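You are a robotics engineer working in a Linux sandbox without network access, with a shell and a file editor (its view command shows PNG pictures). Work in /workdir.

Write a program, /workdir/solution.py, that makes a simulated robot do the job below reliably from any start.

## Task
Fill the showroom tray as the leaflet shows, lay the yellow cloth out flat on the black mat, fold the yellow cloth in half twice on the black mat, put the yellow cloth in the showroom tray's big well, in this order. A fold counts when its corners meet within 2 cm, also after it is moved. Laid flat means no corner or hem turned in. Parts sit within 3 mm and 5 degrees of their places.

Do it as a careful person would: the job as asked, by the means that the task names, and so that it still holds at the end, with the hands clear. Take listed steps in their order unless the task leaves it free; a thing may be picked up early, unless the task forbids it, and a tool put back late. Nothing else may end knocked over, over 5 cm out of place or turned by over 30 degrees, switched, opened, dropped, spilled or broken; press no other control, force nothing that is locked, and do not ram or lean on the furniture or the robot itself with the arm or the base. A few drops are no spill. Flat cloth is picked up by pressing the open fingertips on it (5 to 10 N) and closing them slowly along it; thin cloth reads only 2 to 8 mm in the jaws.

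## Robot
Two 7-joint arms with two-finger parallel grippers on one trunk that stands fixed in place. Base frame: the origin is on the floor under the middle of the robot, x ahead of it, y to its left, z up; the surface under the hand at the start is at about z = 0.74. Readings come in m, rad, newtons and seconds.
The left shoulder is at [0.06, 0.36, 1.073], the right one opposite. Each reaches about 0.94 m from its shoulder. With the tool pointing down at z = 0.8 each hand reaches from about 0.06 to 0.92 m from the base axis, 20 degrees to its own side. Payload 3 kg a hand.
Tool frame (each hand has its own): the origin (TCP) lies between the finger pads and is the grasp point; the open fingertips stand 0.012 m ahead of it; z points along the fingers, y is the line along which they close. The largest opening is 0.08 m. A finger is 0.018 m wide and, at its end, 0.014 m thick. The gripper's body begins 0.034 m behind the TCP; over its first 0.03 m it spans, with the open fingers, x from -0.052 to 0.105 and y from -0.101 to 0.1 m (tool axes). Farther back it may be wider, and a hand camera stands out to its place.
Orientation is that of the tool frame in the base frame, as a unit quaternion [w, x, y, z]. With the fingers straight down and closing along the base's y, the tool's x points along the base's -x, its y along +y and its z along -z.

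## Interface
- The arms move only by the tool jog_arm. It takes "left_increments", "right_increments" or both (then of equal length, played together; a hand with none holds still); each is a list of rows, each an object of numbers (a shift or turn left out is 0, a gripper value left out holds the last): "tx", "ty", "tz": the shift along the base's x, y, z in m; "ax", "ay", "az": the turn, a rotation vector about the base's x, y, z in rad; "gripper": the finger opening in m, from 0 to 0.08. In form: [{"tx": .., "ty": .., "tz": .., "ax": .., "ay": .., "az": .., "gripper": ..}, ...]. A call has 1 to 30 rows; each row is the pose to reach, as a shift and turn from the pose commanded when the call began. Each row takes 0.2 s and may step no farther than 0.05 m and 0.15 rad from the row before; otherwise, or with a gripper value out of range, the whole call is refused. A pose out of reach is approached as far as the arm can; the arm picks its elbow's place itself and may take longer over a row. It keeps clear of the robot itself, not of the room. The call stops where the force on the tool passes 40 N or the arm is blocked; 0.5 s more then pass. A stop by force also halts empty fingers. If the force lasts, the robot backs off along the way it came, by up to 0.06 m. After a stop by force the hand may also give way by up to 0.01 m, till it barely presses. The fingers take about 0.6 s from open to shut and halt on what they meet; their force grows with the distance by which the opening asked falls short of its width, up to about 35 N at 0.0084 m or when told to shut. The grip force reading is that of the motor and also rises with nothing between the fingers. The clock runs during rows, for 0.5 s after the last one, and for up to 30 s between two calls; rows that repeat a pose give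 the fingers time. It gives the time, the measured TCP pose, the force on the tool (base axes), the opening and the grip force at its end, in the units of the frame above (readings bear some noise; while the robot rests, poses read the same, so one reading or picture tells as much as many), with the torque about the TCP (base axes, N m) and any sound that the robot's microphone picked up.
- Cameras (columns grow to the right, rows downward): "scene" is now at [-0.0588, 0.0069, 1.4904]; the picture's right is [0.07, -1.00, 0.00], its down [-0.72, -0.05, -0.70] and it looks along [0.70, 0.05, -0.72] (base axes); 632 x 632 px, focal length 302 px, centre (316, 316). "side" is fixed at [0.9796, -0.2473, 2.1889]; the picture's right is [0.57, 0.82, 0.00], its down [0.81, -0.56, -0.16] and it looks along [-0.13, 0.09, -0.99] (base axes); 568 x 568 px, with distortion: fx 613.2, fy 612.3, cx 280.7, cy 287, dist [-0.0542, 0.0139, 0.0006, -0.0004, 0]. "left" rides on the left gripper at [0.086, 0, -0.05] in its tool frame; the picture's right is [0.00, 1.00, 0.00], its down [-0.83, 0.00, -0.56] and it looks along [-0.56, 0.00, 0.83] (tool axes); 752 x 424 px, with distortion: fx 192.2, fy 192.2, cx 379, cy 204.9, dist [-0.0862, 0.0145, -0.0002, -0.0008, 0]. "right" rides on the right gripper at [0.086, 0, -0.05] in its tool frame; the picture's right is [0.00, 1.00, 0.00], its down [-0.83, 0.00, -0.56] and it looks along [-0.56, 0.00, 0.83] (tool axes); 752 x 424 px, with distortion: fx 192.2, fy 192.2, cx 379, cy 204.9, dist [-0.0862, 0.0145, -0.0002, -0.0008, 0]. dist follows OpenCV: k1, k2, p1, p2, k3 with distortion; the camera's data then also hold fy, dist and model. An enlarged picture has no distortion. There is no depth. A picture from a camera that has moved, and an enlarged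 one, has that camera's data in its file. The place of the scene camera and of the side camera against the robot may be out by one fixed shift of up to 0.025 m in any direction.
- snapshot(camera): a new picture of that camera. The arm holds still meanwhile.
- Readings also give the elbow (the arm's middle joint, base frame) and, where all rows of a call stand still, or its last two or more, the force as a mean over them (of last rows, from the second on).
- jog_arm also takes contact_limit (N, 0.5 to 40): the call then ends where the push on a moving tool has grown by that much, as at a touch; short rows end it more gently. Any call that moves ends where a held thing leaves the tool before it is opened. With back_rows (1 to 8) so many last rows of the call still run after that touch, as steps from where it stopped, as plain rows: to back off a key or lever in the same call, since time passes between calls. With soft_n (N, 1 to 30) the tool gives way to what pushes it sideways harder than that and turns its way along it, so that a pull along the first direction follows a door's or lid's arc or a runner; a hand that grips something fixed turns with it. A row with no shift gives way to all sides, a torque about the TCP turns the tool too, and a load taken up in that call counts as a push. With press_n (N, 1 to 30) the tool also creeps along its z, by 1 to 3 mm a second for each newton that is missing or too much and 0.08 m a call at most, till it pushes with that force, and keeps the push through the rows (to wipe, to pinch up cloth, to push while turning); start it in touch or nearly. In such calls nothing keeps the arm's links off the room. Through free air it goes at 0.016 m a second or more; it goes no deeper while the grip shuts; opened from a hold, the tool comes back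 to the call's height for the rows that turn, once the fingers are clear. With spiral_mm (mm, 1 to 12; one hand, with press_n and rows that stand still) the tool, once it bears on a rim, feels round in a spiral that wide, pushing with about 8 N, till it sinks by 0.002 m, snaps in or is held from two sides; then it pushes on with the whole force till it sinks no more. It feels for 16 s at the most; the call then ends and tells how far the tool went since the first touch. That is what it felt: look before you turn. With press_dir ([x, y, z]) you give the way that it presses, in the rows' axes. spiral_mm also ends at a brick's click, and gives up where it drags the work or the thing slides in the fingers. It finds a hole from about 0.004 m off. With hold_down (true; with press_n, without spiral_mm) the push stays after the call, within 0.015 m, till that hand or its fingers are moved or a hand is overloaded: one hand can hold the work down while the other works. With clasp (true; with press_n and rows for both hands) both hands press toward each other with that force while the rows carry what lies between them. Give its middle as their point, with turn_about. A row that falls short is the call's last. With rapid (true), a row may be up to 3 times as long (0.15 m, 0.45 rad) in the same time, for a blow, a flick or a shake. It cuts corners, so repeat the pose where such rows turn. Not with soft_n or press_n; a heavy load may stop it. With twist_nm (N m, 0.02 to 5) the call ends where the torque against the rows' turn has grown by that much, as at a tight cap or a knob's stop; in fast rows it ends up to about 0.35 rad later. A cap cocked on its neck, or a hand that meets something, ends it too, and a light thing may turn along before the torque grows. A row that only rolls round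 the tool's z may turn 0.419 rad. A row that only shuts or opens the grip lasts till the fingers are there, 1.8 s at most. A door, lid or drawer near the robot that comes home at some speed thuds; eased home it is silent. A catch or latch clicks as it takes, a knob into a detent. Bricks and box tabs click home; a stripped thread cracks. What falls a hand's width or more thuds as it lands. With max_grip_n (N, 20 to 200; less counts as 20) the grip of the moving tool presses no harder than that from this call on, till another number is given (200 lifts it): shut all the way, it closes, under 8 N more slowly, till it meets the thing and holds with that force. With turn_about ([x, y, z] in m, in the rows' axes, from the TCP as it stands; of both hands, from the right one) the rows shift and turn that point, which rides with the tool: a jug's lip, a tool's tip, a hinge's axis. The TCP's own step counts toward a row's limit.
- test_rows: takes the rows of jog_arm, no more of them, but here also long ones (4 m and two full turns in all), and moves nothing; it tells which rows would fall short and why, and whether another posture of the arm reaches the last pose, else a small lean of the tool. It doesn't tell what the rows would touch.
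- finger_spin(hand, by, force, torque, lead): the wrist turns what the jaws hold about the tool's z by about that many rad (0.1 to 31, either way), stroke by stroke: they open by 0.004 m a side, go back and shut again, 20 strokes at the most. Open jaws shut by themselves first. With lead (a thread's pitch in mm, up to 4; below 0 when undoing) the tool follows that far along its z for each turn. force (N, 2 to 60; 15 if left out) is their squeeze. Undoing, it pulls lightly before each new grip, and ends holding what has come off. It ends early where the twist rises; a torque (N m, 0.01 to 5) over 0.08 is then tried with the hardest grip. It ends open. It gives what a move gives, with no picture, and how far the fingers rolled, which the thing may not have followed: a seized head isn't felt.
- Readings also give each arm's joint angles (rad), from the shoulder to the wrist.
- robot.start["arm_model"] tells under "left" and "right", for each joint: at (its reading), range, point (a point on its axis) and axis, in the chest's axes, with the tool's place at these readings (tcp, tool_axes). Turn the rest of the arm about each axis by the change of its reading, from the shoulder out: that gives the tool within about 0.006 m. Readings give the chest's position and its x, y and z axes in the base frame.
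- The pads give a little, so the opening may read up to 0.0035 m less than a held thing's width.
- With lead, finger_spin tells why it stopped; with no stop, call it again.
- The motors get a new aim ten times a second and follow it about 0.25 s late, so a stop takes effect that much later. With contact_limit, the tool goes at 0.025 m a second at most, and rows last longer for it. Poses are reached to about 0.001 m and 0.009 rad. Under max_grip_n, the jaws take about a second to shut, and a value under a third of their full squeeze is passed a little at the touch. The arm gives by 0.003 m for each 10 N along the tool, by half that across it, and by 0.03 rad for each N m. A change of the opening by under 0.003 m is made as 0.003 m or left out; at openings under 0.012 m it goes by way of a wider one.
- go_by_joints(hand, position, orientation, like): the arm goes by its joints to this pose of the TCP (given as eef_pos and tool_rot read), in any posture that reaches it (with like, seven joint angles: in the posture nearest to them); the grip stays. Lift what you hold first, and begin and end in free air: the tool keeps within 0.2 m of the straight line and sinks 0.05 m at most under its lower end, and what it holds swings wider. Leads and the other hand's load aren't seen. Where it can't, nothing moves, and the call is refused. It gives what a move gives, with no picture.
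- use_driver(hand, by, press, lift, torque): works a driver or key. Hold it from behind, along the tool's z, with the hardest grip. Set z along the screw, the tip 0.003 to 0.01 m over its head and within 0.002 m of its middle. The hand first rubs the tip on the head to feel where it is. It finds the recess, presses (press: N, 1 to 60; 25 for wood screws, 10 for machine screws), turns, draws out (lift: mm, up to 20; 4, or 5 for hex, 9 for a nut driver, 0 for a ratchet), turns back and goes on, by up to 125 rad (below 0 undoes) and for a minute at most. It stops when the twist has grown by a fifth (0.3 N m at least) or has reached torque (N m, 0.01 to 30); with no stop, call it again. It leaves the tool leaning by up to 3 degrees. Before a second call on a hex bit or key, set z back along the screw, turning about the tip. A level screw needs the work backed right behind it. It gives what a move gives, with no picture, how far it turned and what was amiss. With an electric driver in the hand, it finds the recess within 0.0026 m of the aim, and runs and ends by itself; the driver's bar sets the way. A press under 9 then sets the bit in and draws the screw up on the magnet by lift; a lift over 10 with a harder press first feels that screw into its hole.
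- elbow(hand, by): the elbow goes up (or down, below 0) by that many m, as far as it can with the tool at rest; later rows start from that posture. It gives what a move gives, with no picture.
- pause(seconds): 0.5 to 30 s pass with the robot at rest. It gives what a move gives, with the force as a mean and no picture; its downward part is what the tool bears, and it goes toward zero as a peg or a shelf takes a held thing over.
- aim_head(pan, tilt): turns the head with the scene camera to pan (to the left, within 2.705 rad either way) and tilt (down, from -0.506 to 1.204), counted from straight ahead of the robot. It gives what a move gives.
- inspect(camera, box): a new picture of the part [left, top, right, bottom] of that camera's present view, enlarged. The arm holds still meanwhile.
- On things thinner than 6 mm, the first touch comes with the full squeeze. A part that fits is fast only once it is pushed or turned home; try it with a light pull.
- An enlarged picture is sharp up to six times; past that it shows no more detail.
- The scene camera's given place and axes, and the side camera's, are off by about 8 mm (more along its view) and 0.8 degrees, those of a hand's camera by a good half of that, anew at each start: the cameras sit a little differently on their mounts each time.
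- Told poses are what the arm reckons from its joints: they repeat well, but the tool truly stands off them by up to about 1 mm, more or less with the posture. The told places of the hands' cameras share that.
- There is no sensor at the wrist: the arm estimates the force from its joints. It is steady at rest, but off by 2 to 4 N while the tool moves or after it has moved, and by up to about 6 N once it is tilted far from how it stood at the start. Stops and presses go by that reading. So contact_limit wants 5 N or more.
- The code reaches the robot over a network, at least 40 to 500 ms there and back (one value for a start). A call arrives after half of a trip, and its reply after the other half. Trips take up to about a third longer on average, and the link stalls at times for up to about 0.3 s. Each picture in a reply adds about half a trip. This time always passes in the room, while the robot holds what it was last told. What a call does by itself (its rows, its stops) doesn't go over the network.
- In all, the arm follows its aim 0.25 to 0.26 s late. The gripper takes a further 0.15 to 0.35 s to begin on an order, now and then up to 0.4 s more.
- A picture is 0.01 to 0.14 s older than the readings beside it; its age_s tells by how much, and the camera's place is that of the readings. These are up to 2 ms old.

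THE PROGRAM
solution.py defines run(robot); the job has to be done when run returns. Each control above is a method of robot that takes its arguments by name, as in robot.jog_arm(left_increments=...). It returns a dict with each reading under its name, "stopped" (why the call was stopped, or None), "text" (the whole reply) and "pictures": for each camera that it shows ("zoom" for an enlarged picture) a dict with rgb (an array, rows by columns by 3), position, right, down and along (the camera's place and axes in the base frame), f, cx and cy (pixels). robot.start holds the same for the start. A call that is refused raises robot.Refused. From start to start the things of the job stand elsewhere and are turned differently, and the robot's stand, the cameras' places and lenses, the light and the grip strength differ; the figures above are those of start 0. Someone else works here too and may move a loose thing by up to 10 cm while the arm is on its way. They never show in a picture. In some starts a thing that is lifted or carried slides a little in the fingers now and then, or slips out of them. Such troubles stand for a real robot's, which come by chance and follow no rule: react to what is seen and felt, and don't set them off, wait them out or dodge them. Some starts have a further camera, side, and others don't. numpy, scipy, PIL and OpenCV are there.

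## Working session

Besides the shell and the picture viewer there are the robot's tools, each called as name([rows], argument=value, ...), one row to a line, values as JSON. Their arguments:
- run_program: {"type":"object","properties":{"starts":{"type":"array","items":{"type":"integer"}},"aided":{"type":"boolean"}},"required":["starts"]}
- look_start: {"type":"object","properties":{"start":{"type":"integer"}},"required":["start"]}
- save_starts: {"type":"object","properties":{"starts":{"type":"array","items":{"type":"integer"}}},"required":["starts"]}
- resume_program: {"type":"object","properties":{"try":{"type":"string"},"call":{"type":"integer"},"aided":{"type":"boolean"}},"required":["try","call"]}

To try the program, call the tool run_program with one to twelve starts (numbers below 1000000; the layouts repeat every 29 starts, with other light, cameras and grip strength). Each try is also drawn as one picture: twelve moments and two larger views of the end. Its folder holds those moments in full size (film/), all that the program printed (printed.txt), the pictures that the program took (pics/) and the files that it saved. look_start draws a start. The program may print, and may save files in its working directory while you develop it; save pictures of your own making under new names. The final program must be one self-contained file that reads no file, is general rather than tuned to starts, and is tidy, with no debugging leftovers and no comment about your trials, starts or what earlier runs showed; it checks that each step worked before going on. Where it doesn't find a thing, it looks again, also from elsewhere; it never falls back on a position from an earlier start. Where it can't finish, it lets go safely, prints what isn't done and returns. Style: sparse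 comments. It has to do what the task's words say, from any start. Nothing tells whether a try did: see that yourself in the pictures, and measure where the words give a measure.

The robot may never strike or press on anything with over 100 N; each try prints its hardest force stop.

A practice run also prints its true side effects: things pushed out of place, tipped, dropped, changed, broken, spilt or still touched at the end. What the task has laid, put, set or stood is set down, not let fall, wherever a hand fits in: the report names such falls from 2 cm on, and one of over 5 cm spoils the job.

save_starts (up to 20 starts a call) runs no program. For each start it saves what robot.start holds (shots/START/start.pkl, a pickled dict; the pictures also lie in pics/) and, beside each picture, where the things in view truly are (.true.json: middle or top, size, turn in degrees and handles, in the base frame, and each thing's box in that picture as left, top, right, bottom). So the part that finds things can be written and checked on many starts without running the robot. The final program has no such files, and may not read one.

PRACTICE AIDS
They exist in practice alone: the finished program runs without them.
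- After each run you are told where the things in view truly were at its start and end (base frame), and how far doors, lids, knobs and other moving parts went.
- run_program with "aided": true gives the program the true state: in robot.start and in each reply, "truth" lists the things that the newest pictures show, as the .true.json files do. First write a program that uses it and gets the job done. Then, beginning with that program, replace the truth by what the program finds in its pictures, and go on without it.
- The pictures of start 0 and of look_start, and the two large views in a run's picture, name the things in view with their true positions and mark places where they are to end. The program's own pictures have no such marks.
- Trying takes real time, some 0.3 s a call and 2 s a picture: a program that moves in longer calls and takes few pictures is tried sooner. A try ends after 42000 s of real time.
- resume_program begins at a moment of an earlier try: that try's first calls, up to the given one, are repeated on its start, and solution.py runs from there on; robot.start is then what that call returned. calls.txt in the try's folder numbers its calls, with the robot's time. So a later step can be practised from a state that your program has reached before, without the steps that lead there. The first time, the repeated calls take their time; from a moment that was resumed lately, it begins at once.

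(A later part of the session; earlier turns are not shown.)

```bash
cd /workdir && cat src/b_see.py
```

```text
# ---------------------------------------------------------------- colours

# hue, hue tolerance, and the saturations over which a pixel comes to count
COLOURS = {'red': (0, 11, 0.2, 0.5), 'orange': (25, 12, 0.2, 0.55), 'yellow': (51, 15, 0.14, 0.42),
           'green': (130, 35, 0.14, 0.42), 'purple': (272, 24, 0.18, 0.45),
           'blue': (216, 33, 0.03, 0.14), 'sky': (203, 33, 0.03, 0.14)}


def ramp(v, low, high):
    return np.clip((v - low) / (high - low), 0, 1)


def balance(view):
    """Take the camera's colour cast from the bright, nearly grey parts of a wide picture."""
    rgb = cv2.blur(view.rgb, (5, 5))[::3, ::3].reshape(-1, 3).astype(float)
    top = rgb.max(1)
    grey = rgb[(np.ptp(rgb, axis=1) < 0.22 * top) & (top < 250)]
    grey = grey[grey.sum(1) >= np.percentile(grey.sum(1), 60)]
    view.camera.gain = 1 / np.median(grey / grey.mean(1, keepdims=True), axis=0)


def tint(view, colour):
    """How plainly each pixel shows that colour, from 0 to 1."""
    if 'hsv' not in view.tints:
        rgb = cv2.GaussianBlur(view.rgb.astype(np.float32), (0, 0), 0.6) * (view.camera.gain / 255)
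        view.tints['hsv'] = cv2.split(cv2.cvtColor(rgb.astype(np.float32), cv2.COLOR_RGB2HSV))
    if colour not in view.tints:
        h, s, v = view.tints['hsv']
        if colour == 'dark':
            plain = -0.6 * np.log(v + 0.03)
        else:
            hue, spread, low, high = COLOURS[colour]
            near = ramp(np.abs(wrap(h - hue, 360)), 1.3 * spread, 0.7 * spread)
            pale = colour in ('blue', 'sky')
            plain = ramp(near * s * v, low, high) if pale else near * ramp(s, low, high) * ramp(v, 0.07, 0.16)
        view.tints[colour] = plain.astype(np.float32)
    return view.tints[colour]


def sample(image, pixels):
    pixels = np.asarray(pixels, np.float32)
    flat = pixels.reshape(-1, pixels.shape[-2], 2)
    values = cv2.remap(image, flat[..., 0], flat[..., 1], cv2.INTER_LINEAR, borderMode=cv2.BORDER_REPLICATE)
    return values.reshape(pixels.shape[:-1] + image.shape[2:])


# ---------------------------------------------------------------- shapes

def outline(hx, hy, radius):
    turns = np.linspace(0, math.pi / 2, 9 if radius else 1)
    return np.array([np.array([hx - radius, hy - radius]) * sign + radius * along(t + k * math.pi / 2)
                     for k, sign in enumerate(((1, 1), (-1, 1), (-1, -1), (1, -1))) for t in turns])


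def solid(hx, hy, radius, levels, centre=(0, 0)):
    """Corner points of a convex solid, from its outline and (height, inset) pairs."""
    return np.array([at(p + centre, z) for z, inset in levels
                     for p in outline(hx - inset, hy - inset, max(radius - inset, 0))])


def rim_distance(xy, half, radius):
    """Signed distance from a rounded rectangle about the origin."""
    q = np.abs(xy) - (np.asarray(half)[:2] - radius)
    return np.linalg.norm(np.maximum(q, 0), axis=-1) + np.minimum(q.max(-1), 0) - radius


def skin(half, radius):
    """Points over the surface of an upright prism."""
    loop = outline(half[0], half[1], radius)
    loop = np.r_[loop, loop[:1]]
    run = np.r_[0, np.cumsum(np.linalg.norm(np.diff(loop, axis=0), axis=1))]
    steps = np.r_[np.arange(0, run[-1], 0.005), run[:-1] if not radius else []]
    rim = np.stack([np.interp(steps, run, loop[:, k]) for k in range(2)], -1)
    levels = np.linspace(-half[2], half[2], 2 + int(half[2] / 0.008))
    return np.array([at(p, z) for z in levels for p in rim] + [at(p, half[2]) for p in np.r_[rim[::3] / 2, [[0, 0]]]])


class Kind:
    """Its edges are outlines of coloured areas: (corner points, colour, side of the colour, what covers them)."""

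    def __init__(self, name, half, radius, bodies, edges):
        self.name, self.half, self.radius = name, np.array(half), radius
        self.bodies, self.edges = bodies, edges
        self.round, self.tall = radius == half[0], half[2] > 0.01
        self.rim = min(0.8 * half[2], 0.014)
        self.skin = skin(half, radius)


def disc(radius, levels):
    return solid(radius, radius, radius, levels)


PACK_BODY = solid(0.019, 0.011, 0.0018, [(-0.032, 0.001), (-0.031, 0), (0.031, 0), (0.032, 0.001)])
WATCH_BODY = solid(0.0159, 0.0189, 0.0075, [(-0.0055, 0.0005), (-0.005, 0), (0.004, 0), (0.0055, 0.001)])
WATCH_FACE = solid(0.0139, 0.0169, 0.0055, [(0.0055, 0)])
CHARGER_BODY = disc(0.0168, [(-0.0065, 0.0005), (-0.006, 0), (0.006, 0), (0.0065, 0.0005)])
CHARGER_DOT = disc(0.0044, [(0.0065, 0)])
BOTTLE_FOOT = disc(0.0139, [(-0.04, 0.001), (-0.039, 0), (-0.026, 0)])
BOTTLE_LABEL = disc(0.0142, [(-0.026, 0), (0.003, 0)])
BOTTLE_SHOULDER = disc(0.0139, [(0.003, 0), (0.012, 0), (0.015, 0.002), (0.018, 0.006)])
BOTTLE_CAP = disc(0.0095, [(0.018, 0), (0.038, 0), (0.04, 0.002)])

PACK = Kind('strap pack', (0.019, 0.011, 0.032), 0, [PACK_BODY], [(PACK_BODY, None, 1, [])])
WATCH = Kind('watch head', (0.016, 0.019, 0.0055), 0.0075, [WATCH_BODY],
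             [(WATCH_BODY, None, 1, []), (WATCH_FACE, None, -1, [])])
CHARGER = Kind('charger', (0.017, 0.017, 0.0065), 0.017, [CHARGER_BODY],
               [(CHARGER_BODY, None, 1, []), (CHARGER_DOT, None, -1, [])])
BOTTLE = Kind('bottle', (0.014, 0.014, 0.04), 0.014, [np.r_[BOTTLE_FOOT, BOTTLE_SHOULDER], BOTTLE_CAP],
              [(BOTTLE_FOOT, None, 1, [BOTTLE_LABEL, BOTTLE_SHOULDER]), (BOTTLE_SHOULDER, None, 1, [BOTTLE_CAP])])

SIXTHS, QUARTER = np.arange(12) * math.pi / 6, math.pi / 2
# how a tall part may rest: its tip, its yaws, and where along it the colour is seen
POSTURES = {PACK: [(tip, SIXTHS[:6], 0) for tip in ((0, 0, 0), (QUARTER, 0, 0), (0, QUARTER, 0))],
            BOTTLE: [((0, 0, 0), [0], 0)] + [((QUARTER, 0, 0), SIXTHS, z) for z in (-0.012, 0.004, -0.026)]}
LEANS = {PACK: [(tip, SIXTHS, 0) for tip in ((0.7, 0, 0), (0, 0.7, 0))], BOTTLE: [((0.8, 0, 0), SIXTHS, -0.012)]}

# The tray's frame has its origin on the floor of the big well, with the rings ahead.
ORDER = ('red', 'orange', 'purple', 'green')
POCKETS = {colour: np.array([0.132, -0.133 + 0.062 * k]) for k, colour in enumerate(ORDER)}
SLOTS = {colour: np.array([0.068 - 0.044 * k, -0.1355]) for k, colour in enumerate(ORDER)}
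RINGS = [np.array([0.21, 0.06 - 0.05 * k]) for k in range(5)]
TRAY_FLOOR, PLATE_MIDDLE, PLATE_HALF = 0.008, np.array([0.0815, -0.04]), (0.1685, 0.128)
FLOORS = {colour: (solid(0.015, 0.012, 0, [(0, 0)], POCKETS[colour]), colour, 1, []) for colour in ORDER}
SLOT_WALLS = [solid(*half, 0, [(0, 0), (0.014, 0)], side * np.array(middle)) for side in (-1, 1)
              for half, middle in (((0.0015, 0.023), (0.0135, 0)), ((0.015, 0.0015), (0, 0.0215)))]
LABELS = {colour: (solid(0.0092, 0.016, 0, [(0, 0)], slot), colour, 1, SLOT_WALLS + at(slot, 0))
          for colour, slot in SLOTS.items()}
PLATE = (solid(*PLATE_HALF, 0, [(-TRAY_FLOOR, 0), (0, 0)], PLATE_MIDDLE), 'dark', 1,
         [solid(0.092, 0.094, 0, [(-TRAY_FLOOR, 0), (0.022, 0)])])
MAT = Kind('mat', (0.18, 0.18, 0), 0, [], [(solid(0.18, 0.18, 0, [(0, 0)]), 'dark', 1, [])])


def tray_kind(edges):
    return Kind('tray', (*PLATE_HALF, 0), 0, [], list(edges))


class Thing:
    def __init__(self, kind, colour, pos, yaw=0.0):
        self.kind, self.colour = kind, colour
        self.pos, self.rot = np.array(pos, float), rot_z(yaw)
        self.support = self.sunk = 0.0
        self.placed = self.button_known = False

    def __str__(self):
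        return f'{self.colour} {self.kind.name}' if self.colour in ORDER else self.kind.name

    @property
    def yaw(self):
        return heading(self.rot[:, 0])

    @property
    def fallen(self):
        return self.rot[2, 2] < 0.98

    @property
    def lowest(self):
        return self.world(self.kind.bodies[0])[:, 2].min()

    def rest(self, rot, floor):
        """Turn the thing and put it on a floor of this height."""
        self.rot = rot
        self.pos[2] += floor - self.lowest
        return self

    def world(self, points):
        return self.pos + np.asarray(points) @ self.rot.T


def finger(opening, side):
    inner = opening / 2
    return np.array([[x * half, side * (inner + y), z] for x in (-1, 1) for z, half, near, far in
                     ((TIP, 0.009, 0, 0.014), (-0.008, 0.0105, 0, 0.018), (-0.034, 0.0105, 0.004, 0.028))
                     for y in (near, far)])


PALM = cube([-0.009, 0, -0.08], [0.043, 0.101, 0.046])
LENS = cube([0.068, 0, -0.06], [0.037, 0.028, 0.026])


def paint(mask, view, points, grow=0):
    hull = cv2.convexHull(np.clip(view.project(points), -4000, 4000).round().astype(np.int32))
    cv2.fillConvexPoly(mask, hull, 1)
    if grow:
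        cv2.polylines(mask, [hull], True, 1, 2 * grow)


def hand_mask(view):
    """The pixels that the grippers hide."""
    if 'hands' not in view.tints:
        mask = np.zeros(view.rgb.shape[:2], np.uint8)
        for name, (pos, rot, width) in view.hands.items():
            if name == view.camera.name:
                pieces = [cube([-0.012, 0, -0.058], [0.04, 0.101, 0.026])]
            else:
                pieces = [PALM, LENS, cube([0, 0, -0.22], [0.07, 0.07, 0.12])]
            for piece in pieces + [finger(width, 1), finger(width, -1)]:
                points = pos + piece @ rot.T
                depth = (points - view.eye) @ view.pose()[1][:, 2]
                if depth.min() > 0:
                    paint(mask, view, points, math.ceil(0.0008 * view.focal[0] / max(depth.mean(), 0.06)))
        view.tints['hands'] = mask
    return view.tints['hands']


def hidden_mask(view, thing, others):
    mask = hand_mask(view).copy()
    far = norm((thing.pos - view.eye)[:2])
    for other in others:
        if other is not thing and (norm((other.pos - view.eye)[:2]) < far or other.pos[2] > thing.pos[2] + 0.015):
            for body in other.kind.bodies:
                paint(mask, view, other.world(body), 2)
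    return mask


# ---------------------------------------------------------------- fitting shapes to pictures

def find_edges(view, thing, others, reach):
    """Points on the thing's outlines, their normals, and how many pixels off the picture shows them."""
    hidden, found = hidden_mask(view, thing, others), []
    for corners, colour, sense, covers in thing.kind.edges:
        mask = hidden.copy()
        for cover in covers:
            paint(mask, view, thing.world(cover), 1)
        points = thing.world(corners)
        depth = (points.mean(0) - view.eye) @ view.pose()[1][:, 2]
        pixels = view.project(points)
        if depth < 0.03 or not view.sees(pixels).any():
            continue
        scale = view.focal[0] / depth
        hull = cv2.convexHull(pixels.astype(np.float32), returnPoints=False)[:, 0]
        loop = np.r_[hull, hull[0]]
        sides = np.diff(pixels[loop], axis=0)
        run = np.r_[0, np.cumsum(np.linalg.norm(sides, axis=1))]
        steps = np.arange(0.5, run[-1], max(2.0, 0.002 * scale))
        side = np.searchsorted(run, steps) - 1
        points = np.stack([np.interp(steps, run, points[loop, k]) for k in range(3)], -1)
        normals = np.c_[sides[side, 1], -sides[side, 0]] / np.diff(run)[side, None]
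        pixels = view.project(points)
        spots = np.clip(pixels.round().astype(int), 0, view.size - 1)
        open_ = view.sees(pixels, 3) & (mask[spots[:, 1], spots[:, 0]] == 0) & (points[:, 2] > thing.sunk)
        if not open_.any():
            continue
        points, normals, pixels = points[open_], normals[open_], pixels[open_]
        span, flank = math.ceil(max(reach * scale, 2.5)), int(np.clip(0.0007 * scale, 2, 5))
        offsets = np.arange(-span - flank, span + flank + 1)
        lines = sample(tint(view, colour or thing.colour), pixels[:, None] + offsets[:, None] * normals[:, None])
        weights = np.r_[np.linspace(0.6, 1, flank), 0, -np.linspace(1, 0.6, flank)]
        drop = sense * ndimage.correlate1d(lines, weights / weights[:flank].sum(), axis=1)[:, flank:-flank]
        best = np.argmax(drop * (1 - 0.4 * np.linspace(-1, 1, 2 * span + 1) ** 2), axis=1)
        inner, rows = np.clip(best, 1, 2 * span - 1), np.arange(len(best))
        a, b, c = drop[rows, inner - 1], drop[rows, inner], drop[rows, inner + 1]
        miss = inner - span + np.clip(0.5 * (a - c) / np.minimum(a - 2 * b + c, -1e-6), -1, 1)
        found.append((points, normals, miss, ramp(b, 0.12, 0.35) * (best == inner), np.full(len(miss), scale)))
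    return [np.concatenate(column) for column in zip(*found)]


ON_TABLE = np.array([0.02, 0.02, 3e-5, 1e-4, 1e-4, 0.3])
UPRIGHT = np.array([0.02, 0.02, 0.01, 1e-4, 1e-4, 0.3])
LOOSE = np.array([0.02, 0.02, 0.015, 0.3, 0.3, 0.3])
FIXED = np.full(6, 1e-4)


def fit(things, views, others=(), play=ON_TABLE, frame=np.eye(3), cameras=(), reaches=(0.005, 0.003, 0.002, 0.001)):
    """Move the things, and the mounts of these cameras, till their outlines match the pictures."""
    spreads = [play * [1, 1, 1, 1, 1, 1e-3 if t.kind.round and not t.fallen else 1] for t in things]
    spreads += [[0.005] * 3 + [0.01] * 3 if camera.arm else [0.015] * 3 + [0.02] * 3 for camera in cameras]
    spread = np.concatenate(spreads)
    state = np.r_[np.zeros(6 * len(things)), *(camera.mount for camera in cameras)]
    for reach in reaches:
        normal, pull = np.diag(spread ** -2.0), -state / spread ** 2
        for k, thing in enumerate(things):
            seen = agreed = 0.0
            for view in views:
                edges = find_edges(view, thing, others, reach)
                if not edges:
                    continue
                points, normals, miss, weight, scale = edges
                here = view.project(points)
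                slope = np.stack([((view.project(points + 1e-4 * axis) - here) * normals).sum(1) / 1e-4
                                  for axis in np.eye(3)], -1)
                rows = np.zeros((len(miss), len(state)))
                rows[:, 6 * k:6 * k + 6] = np.c_[slope @ frame, np.cross(points - thing.pos, slope) @ frame]
                if view.camera in cameras:
                    j, (eye, axes) = len(things) + cameras.index(view.camera), view.pose()
                    rows[:, 6 * j:6 * j + 6] = -np.c_[slope @ axes, np.cross(points - eye, slope) @ axes]
                sigma = 0.7 + 0.0003 * scale
                seen += len(miss)
                agreed += (weight * (np.abs(miss) < 1.5 * sigma)).sum()
                weight = weight / (1 + (miss / np.maximum(0.6 * reach * scale, sigma)) ** 2) / sigma ** 2
                weight *= min(1, 16 / len(miss))
                normal += rows.T @ (rows * weight[:, None])
                pull += rows.T @ (miss * weight)
            thing.support = agreed / (seen + 15)
        step = np.linalg.solve(normal, pull)
        state += step
        for thing, change in zip(things, step.reshape(-1, 6)):
            thing.pos = thing.pos + frame @ change[:3]
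            thing.rot = rot_vec(frame @ change[3:]) @ thing.rot
        for camera, mount in zip(cameras, state.reshape(-1, 6)[len(things):]):
            camera.mount = mount.copy()
            for view in views:
                view.tints.pop('hands', None)


def find_tray(view, table, kind):
    """The tray, from the row of four coloured pockets."""
    spots = {}
    for colour in ORDER:
        count, _, stats, centres = cv2.connectedComponentsWithStats((tint(view, colour) > 0.5).astype(np.uint8))
        centres = centres[1:][stats[1:, cv2.CC_STAT_AREA] >= 12]
        if not len(centres):
            return None
        spots[colour] = view.on_plane(centres, table + TRAY_FLOOR)[:, :2]
    trays = []
    for red, green in itertools.product(spots['red'], spots['green']):
        between = [np.linalg.norm(spots[ORDER[k]] - (red + (green - red) * k / 3), axis=1).min() for k in (1, 2)]
        if abs(norm(green - red) - 0.186) < 0.02 and max(between) < 0.008:
            yaw = heading(green - red) - math.pi / 2
            origin = at((red + green) / 2, table + TRAY_FLOOR) - rot_z(yaw) @ at((POCKETS['red'] + POCKETS['green']) / 2, 0)
            trays.append(Thing(kind, None, origin, yaw))
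            fit(trays[-1:], [view], play=UPRIGHT, reaches=(0.008, 0.005, 0.003, 0.002, 0.001))
    return max((tray for tray in trays if tray.support > 0.5), key=lambda tray: tray.support, default=None)


def mesh(low, high, cell):
    return np.stack(np.meshgrid(*(np.arange(a, b, cell) for a, b in zip(low, high)), indexing='ij'), -1)


def find_mat(views, tray, table):
    """The dark square beside the tray."""
    cell = 0.005
    grid = mesh(tray.pos[:2] + [-0.3, 0.1], tray.pos[:2] + [0.5, 1.0], cell)
    plan = sample(tint(views[0], 'dark'), views[0].project(np.dstack([grid, np.full(grid.shape[:2], table)])))
    gap = rim_distance(np.stack(np.mgrid[-42:43, -42:43], -1) * cell @ tray.rot[:2, :2], MAT.half, 0)
    inside, around = (gap < 0) & (gap > -0.025), (gap > 0) & (gap < 0.025)
    score = cv2.filter2D(plan, -1, inside / inside.sum() - around / around.sum())
    mat = Thing(MAT, None, at(grid[np.unravel_index(np.argmax(score), score.shape)], table + 0.002), tray.yaw)
    fit([mat], views, reaches=(0.015, 0.01, 0.006, 0.004, 0.003))
    return mat if mat.support > 0.4 else None


def postures(choices, middle):
    rots = [(rot_z(yaw) @ rot_vec(tip), z) for tip, turns, z in choices for yaw in turns]
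    return [(middle - z * rot[:2, 2], rot) for rot, z in rots]


def best_fit(guesses, views, others, play=ON_TABLE, frame=np.eye(3)):
    for thing in guesses:
        reaches = (0.014, 0.009, 0.005, 0.003, 0.002, 0.001)[2 * (not thing.kind.tall):]
        fit([thing], views, others, play, frame, reaches=reaches)
        if thing.support > 0.72:
            break
    return max(guesses, key=lambda thing: thing.support)


def find_parts(kind, colour, views, floor, box, others=(), count=1):
    """The best supported upright things of that kind and colour within the box (low and high corner)."""
    cell = 0.0015
    grid = mesh(box[0] - 0.03, box[1] + 0.03, cell)
    heights = {PACK: (0.006, 0.03, 0.058), BOTTLE: (0.006, 0.05)}.get(kind, (2 * kind.half[2] - 0.001,))
    total, seen = np.zeros(grid.shape[:2]), np.zeros(grid.shape[:2])
    for view, height in itertools.product(views, heights):
        pixels = view.project(np.dstack([grid, floor(grid) + height]))
        shown = view.sees(pixels) & (sample(hand_mask(view), pixels) == 0)
        total += sample(tint(view, colour), pixels) * shown
        seen += shown
    plan = (total / np.maximum(seen, len(heights))).astype(np.float32)
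    offsets = (np.stack(np.mgrid[-22:23, -22:23], -1) * cell)
    yaws = [0.0] if kind.round else np.arange(0, math.pi, math.pi / 18)
    scores = []
    for yaw in yaws:
        gap = rim_distance(offsets @ rot_z(yaw)[:2, :2], kind.half, kind.radius)
        inside = (gap < 0) & (gap > (-0.003 if kind is WATCH else -1))
        around = (gap > 0.002) & (gap < 0.007) | (gap < -0.005) & ~inside
        scores.append(cv2.filter2D(plan, -1, inside / inside.sum() - (0.5 if kind.tall else 1) * around / around.sum()))
    score = np.max(scores, axis=0)
    score[(grid < box[0]).any(-1) | (grid > box[1]).any(-1)] = 0
    for other in others:
        score[np.linalg.norm(grid - other.pos[:2], axis=-1) < 0.02] = 0
    found = []
    for _ in range(count + 2):
        peak = np.unravel_index(np.argmax(score), score.shape)
        if score[peak] < 0.08:
            break
        near = np.linalg.norm(grid - grid[peak], axis=-1)
        guesses = [(grid[peak], rot_z(yaws[np.argmax([s[peak] for s in scores])]))]
        middle = np.average(grid, axis=(0, 1), weights=plan ** 2 * (near < 0.06))
        guesses += postures(POSTURES.get(kind, []), middle)
        thing = best_fit([Thing(kind, colour, at(xy, 0)).rest(rot, floor(xy)) for xy, rot in guesses], views, others)
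        thing.rest(thing.rot, floor(thing.pos[:2]))
        if kind.tall and thing.support < 0.65 and (plan * (near < 0.06)).sum() * cell ** 2 > 0.0005:
            guesses = [(thing.pos, thing.rot)] + guesses + postures(LEANS[kind], middle)
            leaning = best_fit([Thing(kind, colour, at(xy, 0)).rest(rot, floor(xy[:2]) + 0.01) for xy, rot in guesses],
                               views, others, LOOSE)
            if leaning.support > thing.support + 0.12 and leaning.lowest > floor(leaning.pos[:2]) - 0.012:
                thing = leaning
        score[near < 0.02] = 0
        if thing.support > 0.4 and all(norm(thing.pos - t.pos) > 0.02 for t in found):
            found.append(thing)
        if sum(t.support > 0.65 for t in found) >= count:
            break
    return sorted(found, key=lambda t: -t.support)[:count]


def label_up(views, pack):
    """Turn a fallen pack's frame so that its z points to the end with the white strip."""
    strip, vote = lattice((-0.004, 0.004), [0.011], np.linspace(0.014, 0.024, 6)), 0.0
    for view, face in itertools.product(views, (-1, 1)):
        pixels = view.project(pack.world([strip * [1, face, end] for end in (1, -1)]))
        facing = face * unit(view.eye - pack.pos) @ pack.rot[:, 1]
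        if facing > 0.15 and view.sees(pixels).all() and not sample(hand_mask(view), pixels).any():
            vote += facing * np.diff(sample(tint(view, pack.colour), pixels).mean(1))[0]
    if vote + 0.01 * pack.rot[2, 2] < 0:
        pack.rot = pack.rot @ rot_vec([math.pi, 0, 0])


def calibrate(camera, views, parts, floor):
    """Find a camera's mount error from parts whose places are known."""
    packs = [part for part in parts if part.kind is PACK]
    shifts = [pack.pos - seen.pos for pack in packs for seen in
              find_parts(PACK, pack.colour, views[:1], floor, (pack.pos[:2] - 0.06, pack.pos[:2] + 0.06))]
    if shifts:
        camera.mount[:3] += np.median(shifts, axis=0) @ views[0].told_rot
    copies = [copy.copy(part) for part in parts]
    for used in (views[:1], views):
        fit(copies, used, copies, play=FIXED, cameras=[camera], reaches=(0.01, 0.007, 0.005, 0.003, 0.002, 0.001))
    return np.percentile([part.support for part in copies], 75) > 0.5


def button_side(view, watch, others):
    """+1 if the watch head's button is on its +x side, -1 if opposite, 0 if this view doesn't tell."""
    side = 1 if (view.eye - watch.pos) @ watch.rot[:, 0] > 0 else -1
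    spot = np.array([[0, y, z] for y in (-0.001, 0, 0.001) for z in (-0.0012, -0.0004, 0.0004)])
    pixels = view.project(watch.world([(spot + [0.016, y, 0]) * [side, side, 1] for y in (0.007, -0.007, -0.001)]))
    if not view.sees(pixels, 2).all() or sample(hidden_mask(view, watch, others), pixels).any():
        return 0
    button, *plain = sample(tint(view, watch.colour), pixels).mean(1)
    if min(plain) < 0.4:
        return 0
    return side if button < 0.5 * min(plain) else -side if button > 0.8 * min(plain) else 0


def find_leaflet(views, tray, table):
    """A point on the leaning leaflet behind the tray and its normal, from where two views agree."""
    greys = [cv2.GaussianBlur(view.rgb.mean(-1).astype(np.float32), (0, 0), 0.008 * view.focal[0]) for view in views]
    across, up = np.meshgrid(np.linspace(-0.1, 0.16, 50), np.linspace(0.02, 0.2, 30))

    def plane(p):
        return at(tray.world([p[0], 0, 0]), table), rot_z(tray.yaw + p[1]) @ rot_vec([0, p[2], 0])

    def discord(p):
        foot, axes = plane(p)
        pixels = [view.project(foot + across[..., None] * axes[:, 1] + up[..., None] * axes[:, 2]) for view in views]
        shown = np.all([view.sees(px) & (sample(hand_mask(view), px) == 0) for view, px in zip(views, pixels)], axis=0)
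        if shown.sum() < 400:
            return 0.0
        return -np.corrcoef([sample(grey, px)[shown] for grey, px in zip(greys, pixels)])[0, 1]

    guess = min(itertools.product(np.arange(0.26, 0.42, 0.01), np.arange(-0.24, 0.25, 0.06), (0.35, 0.5)), key=discord)
    best = optimize.minimize(discord, guess, method='Nelder-Mead')
    foot, axes = plane(best.x)
    return (foot, -axes[:, 0]) if best.fun < -0.8 else None
```

```bash
cd /workdir && cat src/c_room.py
```

```text
# ---------------------------------------------------------------- what is where, and ways through it

STOCK = [(PACK, colour) for colour in ORDER] + [(WATCH, colour) for colour in ORDER] + \
    [(CHARGER, 'blue')] * 4 + [(BOTTLE, 'sky')]
LENS_PLACE = np.array([0.086, 0, -0.05])
LENS_AXIS = np.array([-0.56, 0, 0.83])
LEAFLET_END, WALL = 0.45, -0.32


def walls(centre, half, radius, height):
    points = skin((*half, 0), radius)
    return np.unique(points[rim_distance(points[:, :2], half, radius) > -0.001], axis=0) + at(centre, height)


TRAY_SKIN = np.concatenate([lattice(np.linspace(-0.087, 0.25, 21), np.linspace(-0.168, 0.088, 16), [0]),
                            walls((0, 0), (0.087, 0.089), 0, 0.02), walls(RINGS[4], (0.017, 0.017), 0.017, 0.013),
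                            *(walls(slot, (0.014, 0.022), 0, 0.013) for slot in SLOTS.values())])

# low and high corners of the boxes that make up one half of the hand, in its own frame
BODY = np.array([[[-0.052, 0, -0.126], [0.034, 0.101, -0.034]], [[0, 0, -0.086], [0.105, 0.028, -0.034]],
                 [[-0.058, 0, -0.24], [0.058, 0.058, -0.105]]])
FINGER = np.array([[[-0.009, 0, -0.002], [0.009, 0.015, TIP]], [[-0.0105, 0, -0.016], [0.0105, 0.02, -0.002]],
                   [[-0.0105, 0, -0.034], [0.0105, 0.028, -0.016]]])
BODY_CORNERS = np.concatenate([lattice(box[:, 0], box[1, 1] * np.array([-1, 1]), box[:, 2]) for box in BODY])


def box_gap(points, low, high):
    gaps = [np.maximum(low[k] - points[..., k], points[..., k] - high[k]) for k in range(3)]
    return np.maximum(np.maximum(gaps[0], gaps[1]), gaps[2])


class Room:
    def __init__(self, rig):
        self.rig = rig
        self.table = 0.74
        self.tray = self.leaflet = self.mat = None
        self.parts, self.fronts = [], []

    # -- free space

    @property
    def front(self):
        """How far ahead the table begins."""
        return float(np.median(self.fronts or [self.mat.pos[0] - MAT.half[0] - 0.04]))

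    def off_mat(self, xy):
        return rim_distance((xy - self.mat.pos[:2]) @ self.mat.rot[:2, :2], MAT.half, 0)

    def off_tray(self, xy):
        return rim_distance((xy - self.tray.pos[:2]) @ self.tray.rot[:2, :2] - PLATE_MIDDLE, PLATE_HALF, 0)

    def floor(self, xy):
        return self.table + TRAY_FLOOR * (self.off_tray(xy) < 0)

    def clearance(self, points):
        """How far these points keep from the table, and from the leaflet and the wall by the tray."""
        gap = points[..., 2] - self.table - 0.002
        if self.fronts:
            gap = np.maximum(gap, self.front - 0.01 - points[..., 0])
        if self.leaflet:
            foot, normal = self.leaflet
            side = points[..., 1] - foot[1]
            gap = np.min([gap, np.maximum((points - foot) @ normal, side - LEAFLET_END), side - WALL], axis=0)
        return gap

    def gaps(self, arm, poses, opening, parts, load=None):
        """For each pose, how far the hand and its load keep from each of the parts, and (None) from the rest."""
        poses = np.asarray(poses, float).reshape(-1, 6)
        rots, wrist = tool_rot(poses[:, 3:]), arm.wrist(poses)
        corners = poses[:, None, :3] + BODY_CORNERS @ rots.transpose(0, 2, 1)
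        rest = np.minimum(self.clearance(corners).min(1), self.clearance(wrist) - 0.07) - 0.005
        skins = {part: part.world(part.kind.skin) for part in parts}
        skins[None] = self.tray.world(TRAY_SKIN) if self.tray else np.zeros((1, 3))
        low, high = poses[:, :3].min(0) - [0.25, 0.25, 0.12], poses[:, :3].max(0) + 0.25
        gaps = {}
        for owner, points in skins.items():
            points = points[((points > low) & (points < high)).all(1)]
            local = ((points - poses[:, None, :3]) @ rots).astype(np.float32)
            gap = np.linalg.norm(points[::4] - wrist[:, None], axis=-1).min(1, initial=1) - 0.07
            if load:
                gap = np.minimum(gap, box_gap((local - load.pos) @ load.rot, -load.kind.half, load.kind.half).min(1, initial=1))
            local[..., 1] = np.abs(local[..., 1])
            for box in np.r_[BODY, FINGER + [0, opening / 2, 0]].astype(np.float32):
                wide = 0.003 * bool(owner and owner.kind.tall and box[0, 2] < -0.05)
                gap = np.minimum(gap, box_gap(local, *box).min(1, initial=1) - wide)
            gaps[owner] = gap
        gaps[None] = np.minimum(gaps[None], rest)
        return gaps

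    def gap(self, arm, poses, opening, parts=None, load=None):
        apart = np.linalg.norm(np.reshape(poses, (-1, 6))[:, :2] - self.rig.other(arm).pos[:2], axis=1) - 0.24
        return np.min([apart, *self.gaps(arm, poses, opening, self.parts if parts is None else parts, load).values()], axis=0)

    def route(self, arm, start, end, heights, *shape):
        """Stops from over the start to over the end, at the first of these heights that has a free way."""
        vias = lattice(np.arange(0.55, 0.9, 0.05), (start[1] + end[1]) / 2 + np.arange(-0.25, 0.26, 0.05), [0])[:, :2]
        detour = np.linalg.norm(vias - start[:2], axis=1) + np.linalg.norm(vias - end[:2], axis=1)
        for z in heights:
            a, b = level(start, z), level(end, z)
            ways = [[a, b]]
            for via in vias[np.argsort(detour)][:25]:
                ways += [[a, np.r_[via, z, (a[3:] + b[3:]) / 2], b], [a, np.r_[via, a[2:]], np.r_[via, b[2:]], b]]
            needed = min(0.008, self.gap(arm, [a, b], *shape).min() - 0.001)
            spare = min(0.008, arm.slack([a, b]).min() - 0.002)
            if needed < 0.001:
                continue
            for way in ways:
                poses = np.concatenate([np.linspace(p, q, 1 + row_count(q - p, 0.05)) for p, q in zip(way, way[1:])])
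                if arm.slack(poses).min() >= spare and all(self.gap(arm, some, *shape).min() >= needed
                                                           for some in (poses[::5], poses)):
                    return way
        return None

    def travel(self, arm, end, opening=None):
        """Take the empty hand over everything to this pose."""
        self.untwist(arm)
        z = max(min(arm.pos[2], end[2]), self.table + 0.11)
        way = self.route(arm, arm.pose, end, (z, z + 0.05, z + 0.1), opening or arm.opening)
        if way is None:
            return False
        if arm.pos[2] < way[0][2] - 0.002:
            if not arm.go(way[0]):
                return False
        return arm.go(*way[1:-1], *([way[-1]] if end[2] < way[-1][2] - 0.002 else []), end, opening=opening)

    def untwist(self, arm):
        """Bring a shoulder or wrist that has wound itself up back into the plain posture."""
        joints = arm.read('joint angles')
        if abs(joints[2]) > 1.2 or abs(joints[4]) > 1.6 or arm.angles[1] > 1:
            high = level(arm.pose, max(arm.pos[2], self.table + 0.24))
            arm.go(high)
            high[:2], high[4:] = arm.shoulder[:2] + 0.62 * along(arm.azimuth(high)), 0
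            try:
                arm.settle(high)
            except self.rig.robot.Refused:
                pass

    def berth(self, arm):
        return np.array([0.6, 0.55 if arm.side > 0 else self.tray.pos[1] - 0.06, self.table + 0.24])

    def park(self, arm):
        end = np.r_[self.berth(arm), 0, 0, 0]
        end[3] = arm.azimuth(end) + arm.side * np.clip(arm.side * (arm.angles[0] - arm.azimuth(arm.pos)), 0, 4.5)
        if norm(arm.pos - end[:3]) > 0.02:
            self.travel(arm, end)

    # -- looking

    def aim(self, arm, target, eyes, opening=None, yaws=np.arange(24) * math.pi / 12):
        """Put the hand's camera at the first of these places from which it can face the target."""
        for eye in eyes:
            angles = lattice(yaws, (0, 0.2, 0.4, 0.6, 0.75), [0])
            rots = tool_rot(angles)
            poses = arm.unwrap(np.c_[eye - rots @ LENS_PLACE, angles])
            off = np.arccos(np.clip(rots @ LENS_AXIS @ unit(target - eye), -1, 1))
            good = (off < 0.3) & (arm.slack(poses) > 0.012) & (poses[:, 2] > self.table + 0.1) & \
                (self.gap(arm, poses, 0.08) > 0.008)
            cost = np.where(good, off + 0.15 * np.abs(poses[:, 3] - arm.angles[0]), np.inf)
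            if good.any() and self.travel(arm, poses[np.argmin(cost)], opening):
                return True
        return False

    def look_down(self, arm, spot, half, over=0.3 * UP):
        target = at(spot, self.table)
        back = at(unit(arm.shoulder[:2] - target[:2]), 0)
        if self.aim(arm, target, [target + over + back * d for d in (0, 0.05, 0.1, 0.18, 0.26)], opening=0.08):
            return [arm.camera.zoom(cube(target, [half, half, 0]))]
        return []

    def find_tray(self):
        """Find the tray, and from several sides of it the right camera's mount error."""
        rig, arm = self.rig, self.rig.right
        balance(rig.head.whole or rig.head.snap())
        self.park(rig.left)
        for spot in ((0.74, -0.33), (0.72, -0.15), (0.6, -0.4), (0.7, 0.05)):
            self.aim(arm, at(spot, self.table), [at(spot, self.table + 0.32) - [0.1, 0, 0]])
            balance(arm.camera.snap())
            self.tray = find_tray(arm.camera.whole, self.table, tray_kind(FLOORS.values()))
            if self.tray:
                break
        else:
            raise Trouble('the tray was not found')
        self.tray.pos[2] = self.table + TRAY_FLOOR
        self.leaflet = self.tray.world([0.255, 0, 0]), self.tray.rot @ [-0.9, 0, 0.44]
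        views = [arm.camera.whole]
        self.tray.pos[2] = self.touch(arm, self.tray.world([0, -0.02, 0]), self.tray.yaw - math.pi / 2)
        self.table = self.tray.pos[2] - TRAY_FLOOR
        for marks, turn, out in ((FLOORS, 0, 0.03), (LABELS, 0, 0.04), (LABELS, -1, 0.06), (FLOORS, -1, 0.12),
                                 (FLOORS, -2, 0.12), (FLOORS, -2, -0.01), (FLOORS, -3, 0.1), (LABELS, -3, 0.06)):
            row, yaw = self.tray.world([mark[0] for mark in marks.values()]).reshape(-1, 3), self.tray.yaw + turn * QUARTER
            eye = row.mean(0) + at(out * along(yaw), 0.18)
            if self.aim(arm, row.mean(0), [eye - [back, 0, 0] for back in (0, 0.02, 0.05)], yaws=yaw + np.array([0, -0.3, 0.3])):
                views.append(arm.camera.zoom(row + cube([0, 0, 0], 0.012)[:, None]))
        self.tray.kind = tray_kind([*FLOORS.values(), *LABELS.values()])
        fit([self.tray], views, cameras=[arm.camera], reaches=(0.012, 0.012, 0.008, 0.005, 0.003, 0.002, 0.001, 0.001))
        if self.tray.support < 0.7:
            raise Trouble('the tray could not be measured')

    def follow_tray(self, riders):
        """Measure the tray again; if it has slid, the riders go along with it."""
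        arm, old = self.rig.right, copy.copy(self.tray)
        covered = {(part.kind, part.colour) for part in self.parts if self.off_tray(part.pos[:2]) < 0}
        seen = copy.copy(old)
        seen.kind = tray_kind([PLATE] + [marks[colour] for kind, marks in ((WATCH, FLOORS), (PACK, LABELS))
                                         for colour in ORDER if (kind, colour) not in covered])
        views = self.look_down(arm, old.world(at(PLATE_MIDDLE, 0))[:2], 0.18)
        fit([seen], views, self.parts, reaches=(0.012, 0.008, 0.005, 0.003, 0.002, 0.001))
        if seen.support < 0.5:
            seen = find_tray(arm.camera.snap(), self.table, seen.kind)
            if seen is None:
                return
            seen.pos[2] = old.pos[2]
            fit([seen], views, reaches=(0.005, 0.003, 0.002, 0.001))
        note('tray', seen, old)
        if np.linalg.norm(seen.world(PLATE[0]) - old.world(PLATE[0]), axis=1).max() > 0.0028:
            for thing in [self.tray, *riders]:
                thing.pos, thing.rot = seen.world((thing.pos - old.pos) @ old.rot), seen.rot @ old.rot.T @ thing.rot

    def touch(self, arm, spot, yaw):
        """The height of the surface at this spot, by feel."""
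        pose = arm.unwrap(np.r_[spot + (TIP + 0.035) * UP, yaw, 0, 0])
        self.travel(arm, pose, 0.04)
        arm.go(raised(pose, -0.027), speed=0.025, contact_limit=6)
        for _ in range(3):
            before = arm.pos[2]
            arm.grip(0.04, rows=6, press_n=6)
            if before - arm.pos[2] < 0.002:
                break
        height = arm.pos[2] - TIP
        arm.go(raised(pose, 0.05), opening=0.08)
        return height

    def find_leaflet(self):
        arm, views = self.rig.right, []
        for side in (-0.1, 0.02, -0.04, 0.1):
            if self.aim(arm, self.tray.world([0.1, side, 0]), [self.tray.world([0.1, side, 0.28])],
                        yaws=self.tray.yaw + np.array([-1.3, 1.3])):
                views.append(arm.camera.snap())
            found = len(views) > 1 and find_leaflet(views[-2:], self.tray, self.table)
            if found:
                self.leaflet = found
                return

    def survey(self, wanted, near=()):
        """Find the wanted parts afresh: near these places, then beside the tray, then all over the table."""
        origin = self.tray.pos[:2]
        rounds = [[xy + side for xy in near for side in ((0.04, 0.03), (-0.04, -0.03))],
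                  origin + [(0.17, 0.17), (0.15, 0.32), (0.05, 0.34), (-0.05, 0.33), (-0.03, 0.17)],
                  origin + [(0.07, 0.2), (0, 0), (0.17, -0.02), (0.07, -0.12), (0, 0.46), (0.18, 0.44), (0.1, 0.6)]]
        wanted, views, spots = list(wanted), [], []
        for stops in rounds:
            for spot in stops:
                views += self.look_over(spot)
                spots.append(spot)
            for kind, colour in dict.fromkeys(wanted * bool(views)):
                box = np.min(spots, axis=0) - 0.13, np.max(spots, axis=0) + 0.13
                for part in find_parts(kind, colour, views, self.floor, box, self.parts, wanted.count((kind, colour))):
                    if part.fallen or part.support < 0.55 or \
                            sum(view.sees(view.project(part.world(kind.skin))).all() for view in views) < 1 + kind.tall:
                        close = [view for over in ((0.06, 0, 0.26), (-0.06, 0.07, 0.26), (-0.06, -0.07, 0.26))
                                 for view in self.look_over(part.pos[:2], 0.08, np.array(over))]
                        views, box = views + close, (part.pos[:2] - 0.03, part.pos[:2] + 0.03)
                        part = next(iter(find_parts(kind, colour, close or views, self.floor, box, self.parts)), None)
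                    if part:
                        if part.fallen and kind is PACK:
                            label_up(views, part)
                        self.parts.append(part)
                        wanted.remove((kind, colour))
            if not wanted:
                break
        for part in self.parts:
            seen = copy.copy(part)
            fit([seen], views, [other for other in self.parts if other is not part], reaches=(0.003, 0.002, 0.001))
            if seen.support > 0.5 and not part.placed:
                part.pos, part.rot = seen.pos, seen.rot
        return wanted

    def look_over(self, spot, half=0.11, over=0.3 * UP):
        """A view from above, by the right hand where it gets there."""
        for arm in self.rig.arms[::-1]:
            if norm(spot - arm.shoulder[:2]) < 0.93:
                self.park(self.rig.other(arm))
                views = self.look_down(arm, spot, half, over)
                if views:
                    return views
        return []

    def calibrate(self):
        """Find the mount errors of the head's and the left hand's cameras from the parts."""
        rig = self.rig
        middle = np.mean([part.pos for part in self.parts], axis=0)
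        self.park(rig.right)
        calibrate(rig.head, [rig.head.zoom([part.pos + cube([0, 0, 0], 0.04) for part in self.parts])],
                  self.parts, self.floor)
        views = []
        target = at(middle[:2] + [-0.02, 0.06], self.table)
        for offset in ((-0.1, 0.1, 0.24), (0.02, 0.2, 0.22), (0, 0.04, 0.26)):
            back = at(unit(rig.left.shoulder[:2] - target[:2]), 0)
            if self.aim(rig.left, target, [target + offset + back * d for d in (0, 0.04, 0.08, 0.14)]):
                if not views:
                    balance(rig.left.camera.snap())
                views.append(rig.left.camera.zoom(cube(target, [0.12, 0.12, 0])))
        if views:
            calibrate(rig.left.camera, views, self.parts, self.floor)
        self.park(rig.left)

    def find_mat(self):
        rig, area = self.rig, self.tray.world([0.1, 0.57, -TRAY_FLOOR])
        self.mat = find_mat([rig.head.zoom(cube(area, [0.3, 0.35, 0]))], self.tray, self.table)
        if self.mat is None and self.look_down(rig.left, area[:2], 0.3):
            self.mat = find_mat([rig.left.camera.snap()], self.tray, self.table)
        if self.mat is None:
            raise Trouble('the mat was not found')
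```

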